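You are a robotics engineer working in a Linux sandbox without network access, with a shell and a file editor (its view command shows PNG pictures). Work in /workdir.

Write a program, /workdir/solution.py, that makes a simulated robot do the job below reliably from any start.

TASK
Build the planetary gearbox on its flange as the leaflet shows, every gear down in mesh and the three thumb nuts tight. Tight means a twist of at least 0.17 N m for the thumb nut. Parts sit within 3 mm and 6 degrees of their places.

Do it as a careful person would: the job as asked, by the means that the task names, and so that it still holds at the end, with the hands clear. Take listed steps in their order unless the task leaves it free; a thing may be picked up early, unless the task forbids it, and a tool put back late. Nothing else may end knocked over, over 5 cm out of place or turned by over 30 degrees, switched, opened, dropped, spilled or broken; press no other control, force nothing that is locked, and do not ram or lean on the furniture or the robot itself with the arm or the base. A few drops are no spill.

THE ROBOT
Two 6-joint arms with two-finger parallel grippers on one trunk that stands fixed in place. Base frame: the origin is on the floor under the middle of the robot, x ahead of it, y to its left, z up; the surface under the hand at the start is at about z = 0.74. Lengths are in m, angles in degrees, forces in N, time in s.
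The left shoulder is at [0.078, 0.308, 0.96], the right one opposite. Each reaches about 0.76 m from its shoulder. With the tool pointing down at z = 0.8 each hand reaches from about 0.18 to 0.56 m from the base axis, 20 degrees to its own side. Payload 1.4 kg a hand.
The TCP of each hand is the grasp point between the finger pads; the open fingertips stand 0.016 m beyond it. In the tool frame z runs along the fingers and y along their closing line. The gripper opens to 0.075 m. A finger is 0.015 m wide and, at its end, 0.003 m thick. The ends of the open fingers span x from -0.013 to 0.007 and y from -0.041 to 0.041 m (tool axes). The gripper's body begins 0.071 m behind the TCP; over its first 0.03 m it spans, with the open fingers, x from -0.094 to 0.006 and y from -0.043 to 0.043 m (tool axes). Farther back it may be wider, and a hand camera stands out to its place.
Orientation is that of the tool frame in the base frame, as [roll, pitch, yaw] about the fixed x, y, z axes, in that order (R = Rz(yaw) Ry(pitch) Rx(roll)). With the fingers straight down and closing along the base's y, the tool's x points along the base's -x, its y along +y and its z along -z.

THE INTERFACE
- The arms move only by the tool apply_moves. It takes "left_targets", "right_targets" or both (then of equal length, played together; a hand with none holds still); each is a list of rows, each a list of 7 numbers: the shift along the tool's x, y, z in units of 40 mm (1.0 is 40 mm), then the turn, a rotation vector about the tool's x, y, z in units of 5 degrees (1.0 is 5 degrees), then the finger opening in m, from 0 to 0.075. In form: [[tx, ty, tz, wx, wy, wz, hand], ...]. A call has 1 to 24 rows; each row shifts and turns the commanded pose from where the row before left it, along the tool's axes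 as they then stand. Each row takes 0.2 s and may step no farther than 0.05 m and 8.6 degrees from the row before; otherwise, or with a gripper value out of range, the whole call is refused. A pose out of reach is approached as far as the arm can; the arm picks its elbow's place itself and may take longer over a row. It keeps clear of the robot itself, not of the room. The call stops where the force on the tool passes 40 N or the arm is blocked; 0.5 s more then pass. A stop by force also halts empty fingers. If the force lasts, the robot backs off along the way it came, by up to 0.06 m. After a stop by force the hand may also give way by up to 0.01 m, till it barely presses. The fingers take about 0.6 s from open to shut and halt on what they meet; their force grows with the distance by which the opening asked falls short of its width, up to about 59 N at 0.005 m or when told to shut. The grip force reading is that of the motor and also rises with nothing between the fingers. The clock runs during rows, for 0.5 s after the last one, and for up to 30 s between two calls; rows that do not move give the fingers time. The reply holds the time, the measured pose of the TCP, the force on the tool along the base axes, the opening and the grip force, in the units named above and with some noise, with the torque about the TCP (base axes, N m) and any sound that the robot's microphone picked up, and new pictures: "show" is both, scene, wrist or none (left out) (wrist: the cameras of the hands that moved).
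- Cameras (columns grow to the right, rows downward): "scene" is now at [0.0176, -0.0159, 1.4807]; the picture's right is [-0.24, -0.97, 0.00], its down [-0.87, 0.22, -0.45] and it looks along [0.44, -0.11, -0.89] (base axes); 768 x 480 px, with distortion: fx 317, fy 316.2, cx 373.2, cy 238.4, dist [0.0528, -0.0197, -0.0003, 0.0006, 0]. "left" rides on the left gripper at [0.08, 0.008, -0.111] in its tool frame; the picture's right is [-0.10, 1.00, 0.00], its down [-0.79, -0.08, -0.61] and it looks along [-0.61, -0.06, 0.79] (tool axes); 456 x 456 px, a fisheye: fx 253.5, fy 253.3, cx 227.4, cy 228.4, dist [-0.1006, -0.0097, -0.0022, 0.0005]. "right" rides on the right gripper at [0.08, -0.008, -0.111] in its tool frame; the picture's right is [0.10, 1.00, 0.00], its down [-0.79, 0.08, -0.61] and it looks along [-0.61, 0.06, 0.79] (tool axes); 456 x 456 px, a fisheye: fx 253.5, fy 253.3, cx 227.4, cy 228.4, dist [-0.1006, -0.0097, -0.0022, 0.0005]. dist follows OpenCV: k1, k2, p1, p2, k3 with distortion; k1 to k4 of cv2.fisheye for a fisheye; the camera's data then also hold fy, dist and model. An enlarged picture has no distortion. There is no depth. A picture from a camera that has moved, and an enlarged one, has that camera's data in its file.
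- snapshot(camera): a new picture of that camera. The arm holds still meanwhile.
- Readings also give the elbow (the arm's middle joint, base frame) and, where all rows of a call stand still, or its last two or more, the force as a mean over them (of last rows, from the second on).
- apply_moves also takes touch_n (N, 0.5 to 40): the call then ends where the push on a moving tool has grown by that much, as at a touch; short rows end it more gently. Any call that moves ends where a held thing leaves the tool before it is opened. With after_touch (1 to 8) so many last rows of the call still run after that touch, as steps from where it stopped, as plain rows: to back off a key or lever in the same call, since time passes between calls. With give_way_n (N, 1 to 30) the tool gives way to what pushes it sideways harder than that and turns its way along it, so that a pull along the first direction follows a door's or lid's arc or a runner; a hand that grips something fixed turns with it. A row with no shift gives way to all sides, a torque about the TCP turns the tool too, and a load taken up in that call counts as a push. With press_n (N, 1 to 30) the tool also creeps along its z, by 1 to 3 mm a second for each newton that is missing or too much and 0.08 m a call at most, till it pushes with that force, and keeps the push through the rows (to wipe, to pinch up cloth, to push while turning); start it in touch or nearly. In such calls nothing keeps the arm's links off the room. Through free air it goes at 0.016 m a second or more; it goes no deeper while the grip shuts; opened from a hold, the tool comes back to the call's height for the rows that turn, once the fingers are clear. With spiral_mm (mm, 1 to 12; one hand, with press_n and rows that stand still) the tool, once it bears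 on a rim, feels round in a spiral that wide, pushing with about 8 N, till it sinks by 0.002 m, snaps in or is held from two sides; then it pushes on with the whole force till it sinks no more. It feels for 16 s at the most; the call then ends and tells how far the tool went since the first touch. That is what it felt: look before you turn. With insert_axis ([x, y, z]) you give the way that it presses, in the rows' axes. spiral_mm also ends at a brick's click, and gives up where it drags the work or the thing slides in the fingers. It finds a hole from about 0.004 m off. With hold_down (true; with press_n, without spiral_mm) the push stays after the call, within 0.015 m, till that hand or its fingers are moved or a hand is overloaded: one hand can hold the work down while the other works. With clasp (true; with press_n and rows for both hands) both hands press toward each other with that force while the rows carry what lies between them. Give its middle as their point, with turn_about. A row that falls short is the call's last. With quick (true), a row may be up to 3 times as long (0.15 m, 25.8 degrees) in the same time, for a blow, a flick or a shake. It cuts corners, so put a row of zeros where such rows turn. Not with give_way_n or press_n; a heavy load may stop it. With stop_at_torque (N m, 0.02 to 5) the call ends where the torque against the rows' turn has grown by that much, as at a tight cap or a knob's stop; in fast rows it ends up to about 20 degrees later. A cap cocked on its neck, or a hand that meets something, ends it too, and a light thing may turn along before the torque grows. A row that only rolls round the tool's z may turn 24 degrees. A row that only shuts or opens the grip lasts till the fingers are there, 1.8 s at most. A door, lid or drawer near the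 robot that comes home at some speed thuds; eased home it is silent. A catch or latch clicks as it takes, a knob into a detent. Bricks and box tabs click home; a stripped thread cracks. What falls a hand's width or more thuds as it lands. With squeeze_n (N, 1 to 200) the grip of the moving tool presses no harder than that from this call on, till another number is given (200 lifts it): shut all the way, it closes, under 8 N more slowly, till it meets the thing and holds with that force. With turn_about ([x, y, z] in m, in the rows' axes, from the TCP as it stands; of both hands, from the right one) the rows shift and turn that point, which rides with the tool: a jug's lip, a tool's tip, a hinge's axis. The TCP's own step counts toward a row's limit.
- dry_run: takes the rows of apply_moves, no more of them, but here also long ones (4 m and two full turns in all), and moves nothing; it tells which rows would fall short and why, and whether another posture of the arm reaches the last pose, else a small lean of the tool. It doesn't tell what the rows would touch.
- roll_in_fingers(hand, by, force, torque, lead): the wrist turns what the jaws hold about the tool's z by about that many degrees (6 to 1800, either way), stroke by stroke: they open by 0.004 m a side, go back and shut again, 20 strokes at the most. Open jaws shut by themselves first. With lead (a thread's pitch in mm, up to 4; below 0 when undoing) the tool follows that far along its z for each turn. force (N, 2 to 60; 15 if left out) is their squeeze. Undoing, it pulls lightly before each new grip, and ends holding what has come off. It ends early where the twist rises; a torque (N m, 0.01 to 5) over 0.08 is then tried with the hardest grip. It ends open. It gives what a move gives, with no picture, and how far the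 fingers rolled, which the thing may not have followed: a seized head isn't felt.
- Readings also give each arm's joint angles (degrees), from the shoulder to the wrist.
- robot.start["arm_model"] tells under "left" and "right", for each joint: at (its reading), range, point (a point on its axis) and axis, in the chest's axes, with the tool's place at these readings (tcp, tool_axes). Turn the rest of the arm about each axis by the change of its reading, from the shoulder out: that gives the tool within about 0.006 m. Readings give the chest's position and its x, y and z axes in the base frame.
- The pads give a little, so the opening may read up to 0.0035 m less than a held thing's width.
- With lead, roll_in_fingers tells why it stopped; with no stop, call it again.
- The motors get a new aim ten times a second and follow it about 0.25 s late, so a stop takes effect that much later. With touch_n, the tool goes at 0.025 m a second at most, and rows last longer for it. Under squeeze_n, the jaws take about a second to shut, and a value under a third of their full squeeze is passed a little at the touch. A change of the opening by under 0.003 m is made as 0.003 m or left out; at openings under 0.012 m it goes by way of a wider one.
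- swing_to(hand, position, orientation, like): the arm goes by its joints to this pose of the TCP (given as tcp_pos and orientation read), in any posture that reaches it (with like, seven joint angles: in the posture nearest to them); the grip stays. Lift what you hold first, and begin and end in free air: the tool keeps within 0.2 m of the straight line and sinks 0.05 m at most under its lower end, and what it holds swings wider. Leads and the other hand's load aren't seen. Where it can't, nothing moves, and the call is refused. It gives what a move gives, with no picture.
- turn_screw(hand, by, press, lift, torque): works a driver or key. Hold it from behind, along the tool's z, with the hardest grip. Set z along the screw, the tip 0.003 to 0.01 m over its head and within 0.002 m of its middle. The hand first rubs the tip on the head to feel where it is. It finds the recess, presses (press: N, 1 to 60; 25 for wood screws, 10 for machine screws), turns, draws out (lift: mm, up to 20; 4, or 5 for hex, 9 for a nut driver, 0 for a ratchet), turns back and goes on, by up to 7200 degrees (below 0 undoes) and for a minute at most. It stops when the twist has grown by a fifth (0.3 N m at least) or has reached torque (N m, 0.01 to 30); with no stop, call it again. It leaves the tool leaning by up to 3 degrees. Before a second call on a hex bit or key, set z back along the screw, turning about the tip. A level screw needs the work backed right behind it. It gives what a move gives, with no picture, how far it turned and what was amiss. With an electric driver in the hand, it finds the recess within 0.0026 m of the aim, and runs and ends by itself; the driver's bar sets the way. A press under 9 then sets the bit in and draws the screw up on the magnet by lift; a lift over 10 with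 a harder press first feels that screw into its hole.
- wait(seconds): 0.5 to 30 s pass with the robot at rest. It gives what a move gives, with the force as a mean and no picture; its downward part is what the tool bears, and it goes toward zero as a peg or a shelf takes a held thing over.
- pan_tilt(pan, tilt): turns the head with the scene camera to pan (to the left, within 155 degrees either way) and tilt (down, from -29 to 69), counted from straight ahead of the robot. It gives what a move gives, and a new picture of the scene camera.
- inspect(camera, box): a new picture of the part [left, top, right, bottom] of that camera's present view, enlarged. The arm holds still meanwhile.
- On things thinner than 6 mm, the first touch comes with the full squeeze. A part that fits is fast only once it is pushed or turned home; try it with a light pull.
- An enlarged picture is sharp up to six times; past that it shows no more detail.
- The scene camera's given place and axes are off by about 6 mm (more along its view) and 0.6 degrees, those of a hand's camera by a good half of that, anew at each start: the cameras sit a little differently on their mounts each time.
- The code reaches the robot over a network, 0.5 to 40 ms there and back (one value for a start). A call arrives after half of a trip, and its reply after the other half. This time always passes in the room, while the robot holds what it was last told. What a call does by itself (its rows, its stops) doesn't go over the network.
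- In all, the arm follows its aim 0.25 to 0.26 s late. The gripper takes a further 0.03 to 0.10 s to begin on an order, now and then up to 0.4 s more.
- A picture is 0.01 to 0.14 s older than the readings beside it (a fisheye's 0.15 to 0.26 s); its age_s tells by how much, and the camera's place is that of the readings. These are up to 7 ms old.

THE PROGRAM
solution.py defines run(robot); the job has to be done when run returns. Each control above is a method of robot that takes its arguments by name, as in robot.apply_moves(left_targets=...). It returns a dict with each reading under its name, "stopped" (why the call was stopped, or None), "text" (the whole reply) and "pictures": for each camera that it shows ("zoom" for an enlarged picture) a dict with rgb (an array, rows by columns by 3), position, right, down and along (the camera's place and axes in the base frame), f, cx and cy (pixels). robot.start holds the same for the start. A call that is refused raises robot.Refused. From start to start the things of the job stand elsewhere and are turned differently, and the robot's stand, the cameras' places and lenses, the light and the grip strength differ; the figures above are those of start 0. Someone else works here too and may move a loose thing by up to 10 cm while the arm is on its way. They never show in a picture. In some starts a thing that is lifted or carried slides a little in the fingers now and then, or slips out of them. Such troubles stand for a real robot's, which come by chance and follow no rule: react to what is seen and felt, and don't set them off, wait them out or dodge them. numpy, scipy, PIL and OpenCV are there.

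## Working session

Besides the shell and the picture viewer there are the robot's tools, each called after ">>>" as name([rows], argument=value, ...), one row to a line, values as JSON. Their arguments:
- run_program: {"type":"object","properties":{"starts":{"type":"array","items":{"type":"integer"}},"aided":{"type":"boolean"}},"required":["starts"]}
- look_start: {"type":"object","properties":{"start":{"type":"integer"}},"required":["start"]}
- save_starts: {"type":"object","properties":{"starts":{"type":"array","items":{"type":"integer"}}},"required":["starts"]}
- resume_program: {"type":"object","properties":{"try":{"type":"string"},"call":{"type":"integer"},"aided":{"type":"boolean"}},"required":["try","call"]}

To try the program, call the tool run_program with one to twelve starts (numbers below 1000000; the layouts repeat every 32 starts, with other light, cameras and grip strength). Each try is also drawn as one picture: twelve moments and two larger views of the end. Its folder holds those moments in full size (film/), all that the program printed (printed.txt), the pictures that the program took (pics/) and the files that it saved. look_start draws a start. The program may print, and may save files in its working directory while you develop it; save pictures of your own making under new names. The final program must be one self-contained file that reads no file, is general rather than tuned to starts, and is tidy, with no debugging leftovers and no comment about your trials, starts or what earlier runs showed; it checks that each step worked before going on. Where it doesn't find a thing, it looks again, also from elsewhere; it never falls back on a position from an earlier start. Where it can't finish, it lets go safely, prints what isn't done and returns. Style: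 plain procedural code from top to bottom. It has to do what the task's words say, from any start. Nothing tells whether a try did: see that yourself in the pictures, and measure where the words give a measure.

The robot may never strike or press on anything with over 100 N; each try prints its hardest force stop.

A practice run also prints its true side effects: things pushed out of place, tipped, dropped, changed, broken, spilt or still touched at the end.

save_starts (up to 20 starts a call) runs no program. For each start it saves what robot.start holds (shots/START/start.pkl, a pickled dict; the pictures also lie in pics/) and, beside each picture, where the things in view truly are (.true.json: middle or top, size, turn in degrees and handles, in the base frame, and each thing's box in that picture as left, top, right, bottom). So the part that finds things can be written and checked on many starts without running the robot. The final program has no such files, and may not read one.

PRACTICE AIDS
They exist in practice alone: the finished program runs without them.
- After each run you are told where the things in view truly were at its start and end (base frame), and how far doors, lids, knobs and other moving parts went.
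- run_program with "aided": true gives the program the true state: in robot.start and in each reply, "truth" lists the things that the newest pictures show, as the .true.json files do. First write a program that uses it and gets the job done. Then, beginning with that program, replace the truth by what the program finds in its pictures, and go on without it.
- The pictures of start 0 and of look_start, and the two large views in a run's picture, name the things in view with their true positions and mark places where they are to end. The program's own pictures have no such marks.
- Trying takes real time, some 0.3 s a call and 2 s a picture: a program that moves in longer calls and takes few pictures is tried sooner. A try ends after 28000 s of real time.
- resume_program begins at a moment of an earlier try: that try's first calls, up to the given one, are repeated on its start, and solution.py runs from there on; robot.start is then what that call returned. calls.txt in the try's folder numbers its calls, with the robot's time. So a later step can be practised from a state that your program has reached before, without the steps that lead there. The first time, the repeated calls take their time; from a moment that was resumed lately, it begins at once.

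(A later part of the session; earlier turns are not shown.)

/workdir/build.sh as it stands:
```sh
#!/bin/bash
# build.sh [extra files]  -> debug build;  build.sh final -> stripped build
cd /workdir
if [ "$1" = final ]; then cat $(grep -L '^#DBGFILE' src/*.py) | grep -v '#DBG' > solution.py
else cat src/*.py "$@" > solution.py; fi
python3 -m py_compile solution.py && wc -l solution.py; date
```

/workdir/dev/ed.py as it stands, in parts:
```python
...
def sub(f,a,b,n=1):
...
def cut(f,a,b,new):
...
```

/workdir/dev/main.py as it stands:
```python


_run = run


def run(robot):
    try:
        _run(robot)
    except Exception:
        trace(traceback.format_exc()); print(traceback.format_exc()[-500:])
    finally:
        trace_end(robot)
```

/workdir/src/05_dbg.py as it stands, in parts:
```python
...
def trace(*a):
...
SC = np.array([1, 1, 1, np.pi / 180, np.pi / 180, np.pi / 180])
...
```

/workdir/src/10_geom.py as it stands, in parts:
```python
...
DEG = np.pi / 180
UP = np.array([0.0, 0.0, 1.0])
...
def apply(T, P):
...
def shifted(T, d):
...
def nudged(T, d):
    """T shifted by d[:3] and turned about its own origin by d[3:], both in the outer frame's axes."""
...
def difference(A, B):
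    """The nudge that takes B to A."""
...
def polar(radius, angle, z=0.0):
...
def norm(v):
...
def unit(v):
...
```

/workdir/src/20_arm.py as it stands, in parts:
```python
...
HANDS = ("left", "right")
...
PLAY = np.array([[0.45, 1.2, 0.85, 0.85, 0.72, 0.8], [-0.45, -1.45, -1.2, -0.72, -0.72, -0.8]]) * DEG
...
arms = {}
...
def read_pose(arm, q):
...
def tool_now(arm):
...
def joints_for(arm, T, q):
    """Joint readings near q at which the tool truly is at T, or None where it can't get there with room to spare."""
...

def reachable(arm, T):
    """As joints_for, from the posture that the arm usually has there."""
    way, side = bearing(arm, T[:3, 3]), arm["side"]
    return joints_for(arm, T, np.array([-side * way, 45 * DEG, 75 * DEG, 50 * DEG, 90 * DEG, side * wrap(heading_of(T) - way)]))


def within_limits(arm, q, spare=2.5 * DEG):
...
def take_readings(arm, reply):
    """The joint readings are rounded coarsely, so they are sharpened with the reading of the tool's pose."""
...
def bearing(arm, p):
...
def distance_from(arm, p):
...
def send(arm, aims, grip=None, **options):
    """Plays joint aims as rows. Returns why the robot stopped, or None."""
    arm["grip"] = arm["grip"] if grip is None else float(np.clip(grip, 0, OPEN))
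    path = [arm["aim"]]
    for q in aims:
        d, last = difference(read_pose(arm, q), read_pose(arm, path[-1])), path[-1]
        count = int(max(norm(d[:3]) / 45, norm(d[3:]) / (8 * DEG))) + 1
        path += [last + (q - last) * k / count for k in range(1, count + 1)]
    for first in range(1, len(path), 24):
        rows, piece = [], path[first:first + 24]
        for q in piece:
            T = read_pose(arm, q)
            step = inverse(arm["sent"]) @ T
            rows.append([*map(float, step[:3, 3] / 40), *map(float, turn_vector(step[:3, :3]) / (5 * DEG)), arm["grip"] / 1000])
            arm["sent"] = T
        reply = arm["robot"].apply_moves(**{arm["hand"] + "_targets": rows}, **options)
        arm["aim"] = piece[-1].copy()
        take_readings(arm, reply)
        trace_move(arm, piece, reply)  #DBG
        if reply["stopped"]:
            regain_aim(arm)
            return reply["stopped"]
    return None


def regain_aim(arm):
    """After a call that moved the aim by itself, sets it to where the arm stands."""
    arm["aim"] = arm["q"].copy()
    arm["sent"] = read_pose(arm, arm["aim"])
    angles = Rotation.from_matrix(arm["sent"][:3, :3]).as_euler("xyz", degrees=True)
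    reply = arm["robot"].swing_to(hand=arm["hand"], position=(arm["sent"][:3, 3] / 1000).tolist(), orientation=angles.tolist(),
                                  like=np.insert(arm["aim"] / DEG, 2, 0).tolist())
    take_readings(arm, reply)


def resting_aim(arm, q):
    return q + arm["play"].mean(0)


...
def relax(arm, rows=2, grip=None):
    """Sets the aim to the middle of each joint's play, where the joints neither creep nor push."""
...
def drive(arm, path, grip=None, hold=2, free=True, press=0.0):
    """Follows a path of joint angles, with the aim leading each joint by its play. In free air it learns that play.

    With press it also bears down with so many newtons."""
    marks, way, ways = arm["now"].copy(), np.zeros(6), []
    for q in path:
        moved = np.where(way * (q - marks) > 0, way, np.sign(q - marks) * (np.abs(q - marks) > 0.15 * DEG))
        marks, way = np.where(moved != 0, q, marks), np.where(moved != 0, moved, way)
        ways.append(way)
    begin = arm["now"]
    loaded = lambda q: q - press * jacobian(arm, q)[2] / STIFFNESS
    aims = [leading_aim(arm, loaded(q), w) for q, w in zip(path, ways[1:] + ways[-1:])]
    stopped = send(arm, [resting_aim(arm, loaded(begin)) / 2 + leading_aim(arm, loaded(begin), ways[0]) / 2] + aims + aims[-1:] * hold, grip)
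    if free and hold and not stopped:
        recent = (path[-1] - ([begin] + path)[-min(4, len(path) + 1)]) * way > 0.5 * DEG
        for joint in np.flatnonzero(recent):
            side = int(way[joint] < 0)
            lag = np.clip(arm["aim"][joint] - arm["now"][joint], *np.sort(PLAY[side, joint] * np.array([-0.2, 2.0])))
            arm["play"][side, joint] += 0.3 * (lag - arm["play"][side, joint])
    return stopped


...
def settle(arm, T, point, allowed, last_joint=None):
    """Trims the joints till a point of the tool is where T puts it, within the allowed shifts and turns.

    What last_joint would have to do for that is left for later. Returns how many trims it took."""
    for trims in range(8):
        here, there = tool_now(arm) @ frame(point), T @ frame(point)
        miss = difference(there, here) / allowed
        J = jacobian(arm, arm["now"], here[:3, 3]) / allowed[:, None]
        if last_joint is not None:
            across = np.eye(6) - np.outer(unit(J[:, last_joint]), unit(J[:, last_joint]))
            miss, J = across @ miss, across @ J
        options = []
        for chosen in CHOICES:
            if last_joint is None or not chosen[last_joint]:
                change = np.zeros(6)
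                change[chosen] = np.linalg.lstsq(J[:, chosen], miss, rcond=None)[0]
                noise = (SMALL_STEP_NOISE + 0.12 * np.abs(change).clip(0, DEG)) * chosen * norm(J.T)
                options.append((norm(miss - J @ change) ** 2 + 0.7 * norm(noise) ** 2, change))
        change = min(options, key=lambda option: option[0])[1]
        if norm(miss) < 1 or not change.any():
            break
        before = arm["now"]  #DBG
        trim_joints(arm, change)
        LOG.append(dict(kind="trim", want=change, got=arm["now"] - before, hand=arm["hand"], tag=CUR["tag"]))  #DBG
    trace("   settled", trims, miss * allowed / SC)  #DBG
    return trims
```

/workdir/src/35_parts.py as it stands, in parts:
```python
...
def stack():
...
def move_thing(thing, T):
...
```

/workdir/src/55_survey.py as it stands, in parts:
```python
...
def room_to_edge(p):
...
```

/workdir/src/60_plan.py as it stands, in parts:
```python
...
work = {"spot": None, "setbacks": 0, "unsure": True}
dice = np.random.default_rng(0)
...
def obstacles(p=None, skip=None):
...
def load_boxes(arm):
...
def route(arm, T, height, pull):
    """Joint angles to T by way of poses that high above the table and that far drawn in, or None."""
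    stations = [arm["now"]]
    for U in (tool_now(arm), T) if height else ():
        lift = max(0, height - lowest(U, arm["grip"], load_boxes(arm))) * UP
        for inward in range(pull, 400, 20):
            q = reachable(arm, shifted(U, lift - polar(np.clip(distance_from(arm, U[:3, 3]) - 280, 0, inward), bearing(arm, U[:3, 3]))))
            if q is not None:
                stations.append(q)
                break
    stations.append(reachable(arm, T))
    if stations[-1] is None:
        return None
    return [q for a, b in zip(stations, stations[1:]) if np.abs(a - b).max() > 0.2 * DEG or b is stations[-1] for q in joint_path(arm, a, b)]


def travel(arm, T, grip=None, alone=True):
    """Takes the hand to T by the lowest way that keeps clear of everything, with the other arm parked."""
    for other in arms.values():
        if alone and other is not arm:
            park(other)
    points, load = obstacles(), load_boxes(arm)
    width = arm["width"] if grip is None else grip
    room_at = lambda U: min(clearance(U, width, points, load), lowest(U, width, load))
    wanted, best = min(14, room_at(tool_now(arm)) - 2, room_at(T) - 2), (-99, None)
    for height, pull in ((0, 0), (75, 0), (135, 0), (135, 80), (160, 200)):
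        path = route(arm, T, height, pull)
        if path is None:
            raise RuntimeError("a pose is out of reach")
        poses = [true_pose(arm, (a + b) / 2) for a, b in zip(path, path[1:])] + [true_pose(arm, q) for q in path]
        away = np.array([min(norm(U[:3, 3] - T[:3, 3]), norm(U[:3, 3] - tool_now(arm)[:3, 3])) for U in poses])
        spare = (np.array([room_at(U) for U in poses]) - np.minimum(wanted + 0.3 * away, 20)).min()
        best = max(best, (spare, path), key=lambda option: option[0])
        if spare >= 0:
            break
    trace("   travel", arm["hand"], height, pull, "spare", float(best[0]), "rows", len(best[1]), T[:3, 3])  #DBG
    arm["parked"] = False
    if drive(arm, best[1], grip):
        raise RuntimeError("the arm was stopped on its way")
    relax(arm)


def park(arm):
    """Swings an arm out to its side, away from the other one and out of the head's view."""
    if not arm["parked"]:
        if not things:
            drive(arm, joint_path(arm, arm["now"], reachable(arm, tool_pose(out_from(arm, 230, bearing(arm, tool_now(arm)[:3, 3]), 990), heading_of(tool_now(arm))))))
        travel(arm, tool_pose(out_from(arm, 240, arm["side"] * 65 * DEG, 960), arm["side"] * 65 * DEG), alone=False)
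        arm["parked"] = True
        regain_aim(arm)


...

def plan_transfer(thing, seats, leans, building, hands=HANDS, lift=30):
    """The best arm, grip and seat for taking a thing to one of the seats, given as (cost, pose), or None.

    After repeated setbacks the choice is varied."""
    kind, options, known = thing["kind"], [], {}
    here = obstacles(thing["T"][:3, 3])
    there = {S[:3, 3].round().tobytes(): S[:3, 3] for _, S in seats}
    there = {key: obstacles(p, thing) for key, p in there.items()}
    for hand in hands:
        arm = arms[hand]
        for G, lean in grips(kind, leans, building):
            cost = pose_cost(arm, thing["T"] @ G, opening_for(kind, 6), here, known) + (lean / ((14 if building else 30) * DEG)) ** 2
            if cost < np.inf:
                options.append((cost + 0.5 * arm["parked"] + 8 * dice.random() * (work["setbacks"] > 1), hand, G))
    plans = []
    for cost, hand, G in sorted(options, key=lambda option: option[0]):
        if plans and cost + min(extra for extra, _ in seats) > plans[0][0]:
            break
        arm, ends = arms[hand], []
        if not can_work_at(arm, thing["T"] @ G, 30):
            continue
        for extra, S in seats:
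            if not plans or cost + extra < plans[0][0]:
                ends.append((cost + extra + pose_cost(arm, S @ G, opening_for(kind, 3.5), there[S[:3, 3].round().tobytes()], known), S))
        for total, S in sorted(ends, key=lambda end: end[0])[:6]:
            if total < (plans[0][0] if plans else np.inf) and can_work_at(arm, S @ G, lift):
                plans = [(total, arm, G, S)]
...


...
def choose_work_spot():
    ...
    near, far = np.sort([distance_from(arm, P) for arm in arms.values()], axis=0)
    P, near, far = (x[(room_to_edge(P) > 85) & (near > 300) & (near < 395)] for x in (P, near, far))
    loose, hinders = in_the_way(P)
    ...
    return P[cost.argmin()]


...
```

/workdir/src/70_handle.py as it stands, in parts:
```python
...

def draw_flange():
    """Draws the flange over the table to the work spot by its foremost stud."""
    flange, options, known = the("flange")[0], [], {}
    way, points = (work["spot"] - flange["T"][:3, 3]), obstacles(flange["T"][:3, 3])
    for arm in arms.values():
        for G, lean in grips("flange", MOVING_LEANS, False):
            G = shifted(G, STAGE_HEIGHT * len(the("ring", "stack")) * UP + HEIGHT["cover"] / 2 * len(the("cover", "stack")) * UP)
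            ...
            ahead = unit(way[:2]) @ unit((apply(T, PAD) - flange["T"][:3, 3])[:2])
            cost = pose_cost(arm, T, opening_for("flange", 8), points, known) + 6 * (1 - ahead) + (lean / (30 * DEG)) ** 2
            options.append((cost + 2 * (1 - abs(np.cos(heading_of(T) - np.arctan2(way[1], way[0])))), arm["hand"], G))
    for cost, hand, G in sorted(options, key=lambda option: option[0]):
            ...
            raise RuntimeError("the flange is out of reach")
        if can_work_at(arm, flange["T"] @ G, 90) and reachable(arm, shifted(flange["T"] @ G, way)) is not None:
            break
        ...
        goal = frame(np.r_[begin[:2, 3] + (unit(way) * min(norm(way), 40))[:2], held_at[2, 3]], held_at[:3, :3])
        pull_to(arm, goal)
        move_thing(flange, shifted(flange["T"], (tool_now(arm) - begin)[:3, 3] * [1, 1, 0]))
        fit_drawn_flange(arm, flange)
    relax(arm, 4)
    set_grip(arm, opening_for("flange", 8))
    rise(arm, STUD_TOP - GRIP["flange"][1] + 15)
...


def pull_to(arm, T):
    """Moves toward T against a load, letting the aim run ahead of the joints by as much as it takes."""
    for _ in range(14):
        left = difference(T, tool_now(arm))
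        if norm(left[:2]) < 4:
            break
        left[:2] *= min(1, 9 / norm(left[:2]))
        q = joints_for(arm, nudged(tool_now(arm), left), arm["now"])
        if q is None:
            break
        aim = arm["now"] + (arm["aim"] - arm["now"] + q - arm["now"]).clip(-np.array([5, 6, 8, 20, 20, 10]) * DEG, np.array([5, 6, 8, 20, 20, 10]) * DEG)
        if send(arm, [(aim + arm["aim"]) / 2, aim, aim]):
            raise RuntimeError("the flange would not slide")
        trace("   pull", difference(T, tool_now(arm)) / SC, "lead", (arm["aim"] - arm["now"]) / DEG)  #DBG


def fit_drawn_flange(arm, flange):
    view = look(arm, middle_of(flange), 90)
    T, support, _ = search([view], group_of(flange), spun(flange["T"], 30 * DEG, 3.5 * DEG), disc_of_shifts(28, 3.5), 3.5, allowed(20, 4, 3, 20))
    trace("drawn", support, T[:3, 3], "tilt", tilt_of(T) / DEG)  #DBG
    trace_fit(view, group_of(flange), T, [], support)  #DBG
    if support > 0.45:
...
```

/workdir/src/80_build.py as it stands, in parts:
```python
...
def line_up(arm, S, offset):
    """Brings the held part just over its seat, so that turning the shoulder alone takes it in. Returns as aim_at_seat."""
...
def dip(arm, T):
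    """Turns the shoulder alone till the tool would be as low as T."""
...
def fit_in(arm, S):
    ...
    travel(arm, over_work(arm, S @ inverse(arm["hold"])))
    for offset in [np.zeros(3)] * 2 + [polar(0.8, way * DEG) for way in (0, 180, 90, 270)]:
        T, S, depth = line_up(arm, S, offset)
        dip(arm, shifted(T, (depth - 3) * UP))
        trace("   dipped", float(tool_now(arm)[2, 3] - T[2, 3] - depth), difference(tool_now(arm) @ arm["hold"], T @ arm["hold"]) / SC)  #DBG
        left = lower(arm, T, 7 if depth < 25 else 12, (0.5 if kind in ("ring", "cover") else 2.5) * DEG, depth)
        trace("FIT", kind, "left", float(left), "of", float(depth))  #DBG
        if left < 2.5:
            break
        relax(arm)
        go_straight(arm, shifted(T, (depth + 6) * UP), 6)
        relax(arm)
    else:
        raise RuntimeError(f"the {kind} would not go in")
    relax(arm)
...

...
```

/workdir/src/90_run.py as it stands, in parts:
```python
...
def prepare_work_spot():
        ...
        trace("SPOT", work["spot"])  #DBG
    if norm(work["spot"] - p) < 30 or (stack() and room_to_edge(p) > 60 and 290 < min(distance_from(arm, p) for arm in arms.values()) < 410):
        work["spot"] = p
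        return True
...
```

```bash
cd /workdir && awk '/BUILD 1 ring/{f=1} /SEATED ring/{if(f)exit} f' runs/020_start0/log.txt | grep -v '   left' | cut -c1-175; python3 dev/fits.py 020_start0 3 440 84 85 93 94 113 114
```

```text
 402.4 p82  BUILD 1 ring left [523.62 197.77] lean 16.00 twist -20.33
 402.4 p82     travel left 0 0 spare 2.00 rows 2 [520.44 158.3  793.24]
 405.1 p83  locate left ring sup 0.93 miss [-0.67 -0.77 -0.43  0.09  0.05 -0.08] surprise 1.52 radius 8.00
 416.2 p83     settled 6 [-0.14  0.15  1.02 -0.03  0.25 -0.19]
 417.9 p83  grip ring width 8.60 squeeze 59.10 [ 0.09 -0.01 -1.05  0.03 -0.25  0.25]
 420.9 p84  hold ring sup 0.94 change [ 0.22 -0.1  -0.12  0.17 -0.06  0.05] tilt 0.92
 420.9 p84     travel left 135 0 spare 12.22 rows 19 [356.22 -88.32 918.13]
 427.2 p85  hold ring sup 0.92 change [-0.06  0.06 -0.02 -0.04  0.09  0.04] tilt 0.38
 427.2 p86  locate left flange sup 0.77 miss [-2.15 -3.28  1.46 -0.15 -0.09 -0.25] surprise 5.61 radius 14.77
 431.7 p87  hold ring sup 0.91 change [-0.04  0.02 -0.01 -0.03  0.05  0.01] tilt 0.40
 431.7 p88  locate left flange sup 0.76 miss [-0.52 -0.91  1.25 -0.13 -0.11  0.02] surprise 4.40 radius 4.38
 442.1 p88     settled 7 [-0.99 -0.33  0.07 -0.09 -0.22 -0.17]
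 442.1 p89  hold ring sup 0.90 change [-0.03  0.01 -0.07 -0.04  0.08  0.08] tilt 0.67
 442.1 p90  locate left flange sup 0.77 miss [ 1.01  0.76  1.04 -0.11 -0.05  0.35] surprise 5.30 radius 4.00
 451.3 p90     settled 7 [ 0.3   0.69  0.08 -0.02 -0.39 -0.02]
 451.3 p91  hold ring sup 0.91 change [-0.04  0.01 -0.04 -0.04  0.08  0.  ] tilt 0.37
 451.3 p92  locate left flange sup 0.77 miss [ 0.15  0.09  0.88 -0.09 -0.05  0.09] surprise 2.37 radius 4.00
 455.0 p92     settled 3 [-0.06  0.04  0.   -0.34 -0.15 -0.16]
 455.0 p93  hold ring sup 0.91 change [-0.   -0.   -0.03 -0.    0.01  0.01] tilt 0.20
 455.0 p94  locate left flange sup 0.78 miss [-0.58 -0.7   0.76 -0.07 -0.04 -0.02] surprise 2.24 radius 4.00
 457.0 p94     dipped 1.33 [ 0.93  0.21 58.32  0.19  0.06  0.18]
 459.1 p94     lower left 58.45 stuck 1 [ 1.49  0.72 -0.38 -0.36  0.29] F [ 4.13 -4.98  9.52]
 460.8 p94     lower left 58.38 stuck 2 [ 1.61  0.18 -0.4  -0.37  0.27] F [-0.87  2.29  4.22]
 467.1 p94     lower left 58.40 stuck 3 [ 1.26 -4.66 -0.71 -0.46 -0.06] F [ 6.16 -7.59  3.73]
 467.1 p94  FIT ring left 58.40 of 57.00
 470.6 p95  hold ring sup 0.91 change [-0.17  0.25 -0.19  0.58  0.48  0.11] tilt 0.98
 470.6 p96  locate left flange sup 0.77 miss [ 0.6   0.34  0.6  -0.09 -0.01  0.08] surprise 1.57 radius 4.00
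 480.5 p96     settled 7 [ 0.95  0.23 -0.12 -1.15 -0.33 -0.01]
 480.5 p97  hold ring sup 0.90 change [-0.04  0.06 -0.03  0.06  0.06  0.08] tilt 1.01
 480.5 p98  locate left flange sup 0.77 miss [ 0.28  0.09  0.66 -0.06 -0.03  0.07] surprise 1.29 radius 4.00
 489.9 p98     settled 7 [-0.28 -0.53 -0.09 -1.16 -0.4  -0.34]
 489.9 p99  hold ring sup 0.91 change [-0.03  0.07 -0.01  0.06  0.04  0.07] tilt 0.81
 489.9 p100 locate left flange sup 0.78 miss [ 0.31  0.26  0.63 -0.06 -0.01  0.05] surprise 1.39 radius 4.00
 492.4 p100    settled 2 [ 0.19  0.12 -0.04 -1.31 -0.33  0.11]
 494.1 p100    dipped 2.02 [ 0.2  -0.63 59.08  1.1   0.17 -0.17]
 496.2 p100    lower left 57.98 stuck 1 [ 0.56 -0.8  -0.25 -0.36 -0.01] F [ 3.35 -5.75  9.83]
 498.0 p100    lower left 57.98 stuck 2 [ 0.69 -1.18 -0.32 -0.36 -0.03] F [ 0.68 -1.15  5.62]
 504.2 p100    lower left 58.47 stuck 3 [ 2.4  -3.06 -0.68 -0.7   0.32] F [ 6.34 -6.43  2.44]
 504.2 p100 FIT ring left 58.47 of 57.00
 507.8 p101 hold ring sup 0.91 change [-0.13  0.45 -0.02  0.64  0.19  0.42] tilt 0.65
 507.8 p102 locate left flange sup 0.78 miss [ 0.56  0.33  0.37 -0.03  0.    0.19] surprise 1.24 radius 4.00
 517.6 p102    settled 7 [ 0.16  0.09 -0.04 -0.89 -0.69  0.36]
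 517.6 p103 hold ring sup 0.91 change [ 0.    0.06 -0.03  0.07 -0.    0.11] tilt 0.30
 517.6 p104 locate left flange sup 0.78 miss [ 0.61  0.65  0.18 -0.    0.02  0.05] surprise 0.94 radius 4.00
 526.8 p104    settled 7 [-0.23 -0.51 -0.09 -1.16 -0.44  0.08]
 526.8 p105 hold ring sup 0.90 change [-0.03  0.1   0.01  0.04  0.03  0.04] tilt 0.45
 526.8 p106 locate left flange sup 0.77 miss [ 0.26  0.48  0.27 -0.01  0.02  0.13] surprise 0.86 radius 4.00
 536.0 p106    settled 7 [-0.36 -0.24 -0.03 -1.22 -0.4   0.07]
 536.0 p107 hold ring sup 0.90 change [-0.01  0.05 -0.01  0.04  0.01  0.08] tilt 0.43
 536.0 p108 locate left flange sup 0.78 miss [ 0.7   0.81  0.21  0.01 -0.01  0.17] surprise 1.35 radius 4.00
 545.3 p108    settled 7 [ 0.24  0.19 -0.04 -1.19 -0.51  0.19]
 545.3 p109 hold ring sup 0.90 change [-0.01  0.04 -0.01  0.04  0.01  0.06] tilt 0.49
 545.3 p110 locate left flange sup 0.77 miss [-0.05  0.14  0.12  0.02  0.01  0.01] surprise 0.13 radius 4.00
 547.3 p110    dipped 2.17 [ 0.69 -0.37 59.05  0.99  0.42  0.21]
 549.4 p110    lower left 57.95 stuck 1 [ 0.82 -1.2  -0.04 -0.31  0.02] F [ 2.9  -4.68  9.23]
 551.1 p110    lower left 58.11 stuck 2 [ 1.15 -1.18 -0.32 -0.54  0.08] F [ 5.28 -6.67  5.85]
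 557.5 p110    lower left 58.28 stuck 3 [ 1.66 -1.99 -0.66 -0.74  0.01] F [ 3.33 -3.47  0.97]
 557.5 p110 FIT ring left 58.28 of 57.00
 560.8 p111 hold ring sup 0.91 change [-0.09  0.33 -0.01  0.8   0.26  0.17] tilt 1.00
 560.8 p112 locate left flange sup 0.78 miss [-0.21 -0.34  0.44 -0.04  0.    0.08] surprise 1.00 radius 4.00
 565.0 p112    settled 3 [ 0.01 -0.1  -0.06 -1.01 -0.77  0.04]
 565.0 p113 hold ring sup 0.91 change [ 0.    0.04 -0.04  0.06  0.03  0.09] tilt 0.40
 565.0 p114 locate left flange sup 0.77 miss [-0.18  0.04  0.19  0.02  0.01  0.03] surprise 0.33 radius 4.00
 565.0 p114    settled 0 [ 0.01  0.11 -0.02 -1.02 -0.82 -0.05]
 567.0 p114    dipped 0.11 [-0.92  0.16 56.83  1.17  0.7   0.06]
 569.2 p114    lower left 41.41 stuck 0 [-0.37  1.67  0.75  0.31 -0.27] F [ 1.52 -2.32  1.93]
 571.3 p114    lower left 30.26 stuck 0 [ 0.01  1.68  0.23 -0.13  0.06] F [ 0.19 -0.86  2.45]
 573.4 p114    lower left 19.05 stuck 0 [-0.14  1.5   0.02 -0.15  0.08] F [0.1  0.41 2.63]
 575.5 p114    lower left 8.46 stuck 0 [-0.21  1.18  0.17 -0.08  0.06] F [-0.29 -0.6   2.67]
 577.5 p114    lower left 1.27 stuck 0 [-0.07  0.92  0.11 -0.16  0.06] F [ 1.04 -0.99  5.85]
 579.2 p114    lower left 1.34 stuck 1 [ 0.06  0.73  0.03 -0.13  0.06] F [ 1.07 -1.54  5.68]
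 579.2 p114 FIT ring left 1.34 of 57.00
 586.4 p115 locate left flange sup 0.74 miss [-0.07  0.38  0.86 -0.17 -0.    0.14] surprise 5.21 radius 4.00
```

View /tmp/p.png

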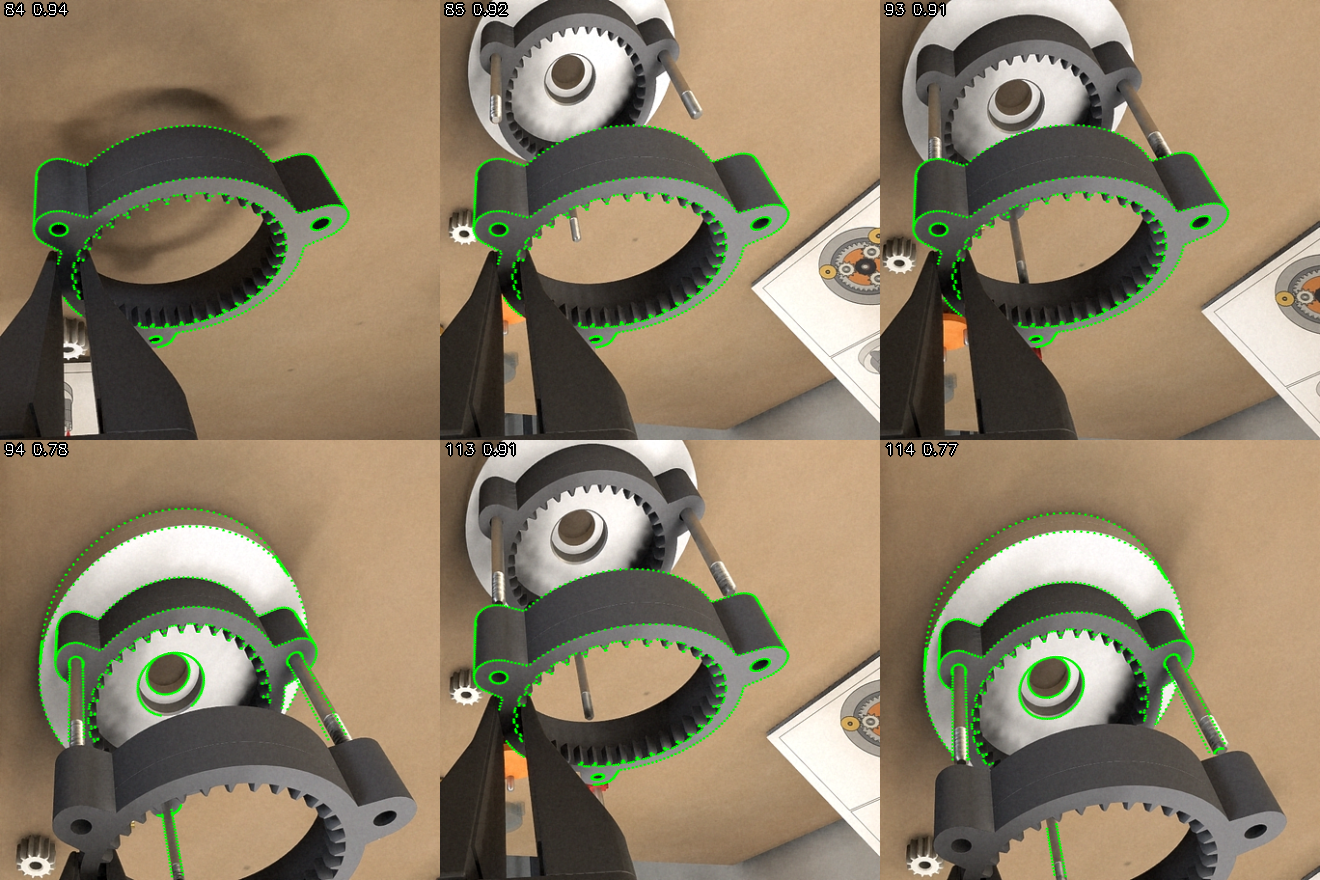

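```bash
cd /workdir && cat dev/ed.py && cat > /tmp/a.py <<'E'
import pickle, numpy as np
np.set_printoptions(precision=2, suppress=True, linewidth=200)
for r in ('020_start3','020_start4'):
    L=pickle.load(open('runs/%s/log.pkl'%r,'rb'))
    D=np.array([np.degrees(e['path'][-1]-e['q']) for e in L['log'] if e['kind']=='move' and len(e['path'])>9 and np.abs(e['path'][-1]-e['path'][-3]).max()<1e-9 and e['t']<660])
    print(len(D)); print(np.percentile(D,[0,1,5,95,99,100],axis=0))
E
python3 /tmp/a.py
```

```text
import glob as _g
def _f(f): return _g.glob('/workdir/src/'+f+'*')[0]
def sub(f,a,b,n=1):
    f=_f(f); s=open(f).read(); assert s.count(a)>=1,(f,a); assert n==0 or s.count(a)==1,('many',f,a); open(f,'w').write(s.replace(a,b))
def cut(f,a,b,new):
    f=_f(f); s=open(f).read(); i=s.index(a); j=s.index(b,i+1) if b else len(s); open(f,'w').write(s[:i]+new+s[j:])
38
[[-0.77 -1.8  -1.91 -1.46 -0.7  -0.96]
 [-0.72 -1.75 -1.86 -1.41 -0.69 -0.94]
 [-0.53 -1.67 -1.61 -1.23 -0.61 -0.88]
 [ 0.34  1.65  1.06  0.96  0.58  0.74]
 [ 0.43  1.71  1.22  1.1   0.62  0.9 ]
 [ 0.46  1.72  1.31  1.15  0.63  0.96]]
36
[[-0.53 -1.84 -2.52 -1.94 -0.84 -0.92]
 [-0.53 -1.81 -2.37 -1.76 -0.84 -0.91]
 [-0.51 -1.71 -1.68 -1.36 -0.81 -0.87]
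 [ 0.45  1.63  1.32  0.86  0.73  0.68]
 [ 0.47  1.89  1.65  1.3   0.8   0.76]
 [ 0.48  1.94  1.74  1.5   0.81  0.79]]
```

```bash
cd /workdir && cat > /tmp/e.py <<'E'
exec(open('dev/ed.py').read())
sub('20','''    """As joints_for, from the posture that the arm usually has there."""
    way, side = bearing(arm, T[:3, 3]), arm["side"]
''','''    """As joints_for, from the posture that the arm usually has there."""
    if not clear_of_trunk(T):
        return None
    way, side = bearing(arm, T[:3, 3]), arm["side"]
''')
sub('20','''def reachable(arm, T):''','''def clear_of_trunk(T):
    wrist, camera = apply(T, [(-44, 0, -132), (80, 0, -111)])
    return (wrist[0] > 246 or abs(wrist[1]) > 300) and (camera[0] > 195 or abs(camera[1]) > 400 or camera[2] > 1000)


def reachable(arm, T):''')
sub('20','''    reply = arm["robot"].swing_to(hand=arm["hand"], position=(arm["sent"][:3, 3] / 1000).tolist(), orientation=angles.tolist(),
                                  like=np.insert(arm["aim"] / DEG, 2, 0).tolist())
    take_readings(arm, reply)
''','''    try:
        reply = arm["robot"].swing_to(hand=arm["hand"], position=(arm["sent"][:3, 3] / 1000).tolist(), orientation=angles.tolist(),
                                      like=np.insert(arm["aim"] / DEG, 2, 0).tolist())
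    except arm["robot"].Refused:
        trace("STOP swing refused")  #DBG
        reply = arm["robot"].wait(seconds=0.5)
    take_readings(arm, reply)
''')
sub('20','''    if free and hold and not stopped:
''','''    if free and hold and not stopped:
        if (np.abs(arm["aim"] - arm["q"]) > 2.2 * np.abs(PLAY).max(0) + 0.7 * DEG).any():
            trace("STOP fell short", (arm["aim"] - arm["q"]) / DEG)  #DBG
            regain_aim(arm)
            return "the arm fell short"
''')
sub('20','''        change = min(options, key=lambda option: option[0])[1]
        if norm(miss) < 1 or not change.any():
''','''        cost, change = min(options, key=lambda option: option[0])
        if norm(miss) < 1 or cost > norm(miss) ** 2 - 0.35:
''')
sub('60','''        for inward in range(pull, 400, 20):
''','''        for inward in sorted(range(0, 400, 20), key=lambda inward: abs(inward - pull - 5)):
''')
sub('60','''        spare = (np.array([room_at(U) for U in poses]) - np.minimum(wanted + 0.3 * away, 20)).min()
''','''        spare = (np.array([room_at(U) - 3 * (not clear_of_trunk(U)) for U in poses]) - np.minimum(wanted + 0.3 * away, 20)).min()
''')
sub('60','''    points, load = obstacles(), load_boxes(arm)
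    width = arm["width"] if grip is None else grip
''','''    regain_aim(arm)
    points, load = obstacles(), load_boxes(arm)
    width = arm["width"] if grip is None else grip
''')
sub('60','''        arm["parked"] = True
        regain_aim(arm)
''','''        arm["parked"] = True
''')
sub('60','''(room_to_edge(P) > 85) & (near > 300) & (near < 395)]''','''(room_to_edge(P) > 85) & (P[:, 0] > 335) & (near > 300) & (near < 395)]''')
sub('70','''reachable(arm, shifted(flange["T"] @ G, way)) is not None:''','''reachable(arm, shifted(flange["T"] @ G, unit(way) * min(norm(way), 90))) is not None:''')
sub('70','''        pull_to(arm, goal)
        move_thing(flange, shifted(flange["T"], (tool_now(arm) - begin)[:3, 3] * [1, 1, 0]))
        fit_drawn_flange(arm, flange)
    relax(arm, 4)
''','''        arrived = pull_to(arm, goal)
        move_thing(flange, shifted(flange["T"], (tool_now(arm) - begin)[:3, 3] * [1, 1, 0]))
        fit_drawn_flange(arm, flange)
        if not arrived:
            break
    relax(arm, 4)
    regain_aim(arm)
''')
cut('70','def pull_to(','def fit_drawn_flange','''def pull_to(arm, T):
    """Moves toward T against a load, letting the aim run ahead of the joints by as much as it takes. Returns whether it got there."""
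    most = np.array([5, 6, 8, 20, 20, 10]) * DEG
    for _ in range(12):
        left = difference(T, tool_now(arm))
        if norm(left[:2]) < 4:
            return True
        left[:2] *= min(1, 9 / norm(left[:2]))
        q = joints_for(arm, nudged(tool_now(arm), left), arm["now"])
        if q is None:
            break
        aim = arm["now"] + (arm["aim"] + q - 2 * arm["now"]).clip(-most, most)
        if not clear_of_trunk(shifted(read_pose(arm, aim), [10, 0, 0])):
            break
        if send(arm, [(aim + arm["aim"]) / 2, aim, aim]):
            raise RuntimeError("the flange would not slide")
        trace("   pull", difference(T, tool_now(arm)) / SC, "lead", (arm["aim"] - arm["now"]) / DEG)  #DBG
    return False


''')
sub('80','''    for offset in [np.zeros(3)] * 2 + [polar(0.8, way * DEG) for way in (0, 180, 90, 270)]:
        T, S, depth = line_up(arm, S, offset)
        dip(arm, shifted(T, (depth - 3) * UP))
''','''    felt = np.zeros(3)
    for offset in [np.zeros(3)] * 3 + [polar(0.8, way * DEG) for way in (0, 180, 90, 270)]:
        T, S, depth = line_up(arm, S, felt + offset)
        sight = (tool_now(arm) @ arm["mount"])[:3, 3] - (T @ arm["hold"])[:3, 3] - depth * UP
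        dip(arm, shifted(T, (depth - 3) * UP))
''')
sub('80','''        if left < 2.5:
            break
        relax(arm)
''','''        if left < 2.5:
            break
        if abs(left - depth) < 3.5:
            # Pictures misjudge mostly the distance along the line of sight, and the height of the touch shows by how much.
            felt = sight / sight[2] * np.clip(left - depth + 0.2, -1.5, 1.8)
        relax(arm)
''')
sub('90','''    if norm(work["spot"] - p) < 30 or (stack() and room_to_edge(p) > 60 and 290 < min(distance_from(arm, p) for arm in arms.values()) < 410):
''','''    handy = room_to_edge(p) > 60 and p[0] > 320 and 290 < min(distance_from(arm, p) for arm in arms.values()) < 410
    if norm(work["spot"] - p) < (60 if handy else 15) or (stack() and handy):
''')
E
python3 /tmp/e.py && ./build.sh dev/main.py
```

```text
2180 solution.py
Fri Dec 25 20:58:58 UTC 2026
```

```bash
cd /workdir && cat > /tmp/e.py <<'E'
exec(open('dev/ed.py').read())
sub('90','''    if norm(work["spot"] - p) < (60 if handy else 15) or (stack() and handy):''','''    if handy and (stack() or norm(work["spot"] - p) < 45):''')
sub('90','''    draw_flange()
    return False
''','''    draw_flange()
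    if norm(flange["T"][:3, 3] - p) < 6:
        work["spot"] = None
        raise RuntimeError("the flange would not come nearer")
    return False
''')
sub('70','''+ 6 * (1 - ahead) + (lean / (30 * DEG)) ** 2
''','''+ 6 * (1 - ahead) + (lean / (30 * DEG)) ** 2 + whim()
''')
sub('60','''+ 8 * dice.random() * (work["setbacks"] > 1), hand, G))''','''+ whim(), hand, G))''')
sub('60','''def plan_transfer(thing, seats, leans, building, hands=HANDS, lift=30):
    """The best arm, grip and seat for taking a thing to one of the seats, given as (cost, pose), or None.

    After repeated setbacks the choice is varied."""
''','''def whim():
    """A random extra cost, so that after repeated setbacks another way is tried."""
    return 8 * dice.random() * (work["setbacks"] > 1)


def plan_transfer(thing, seats, leans, building, hands=HANDS, lift=30):
    """The best arm, grip and seat for taking a thing to one of the seats, given as (cost, pose), or None."""
''')
E
python3 /tmp/e.py && ./build.sh dev/main.py
```

```text
2186 solution.py
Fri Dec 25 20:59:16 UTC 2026
```

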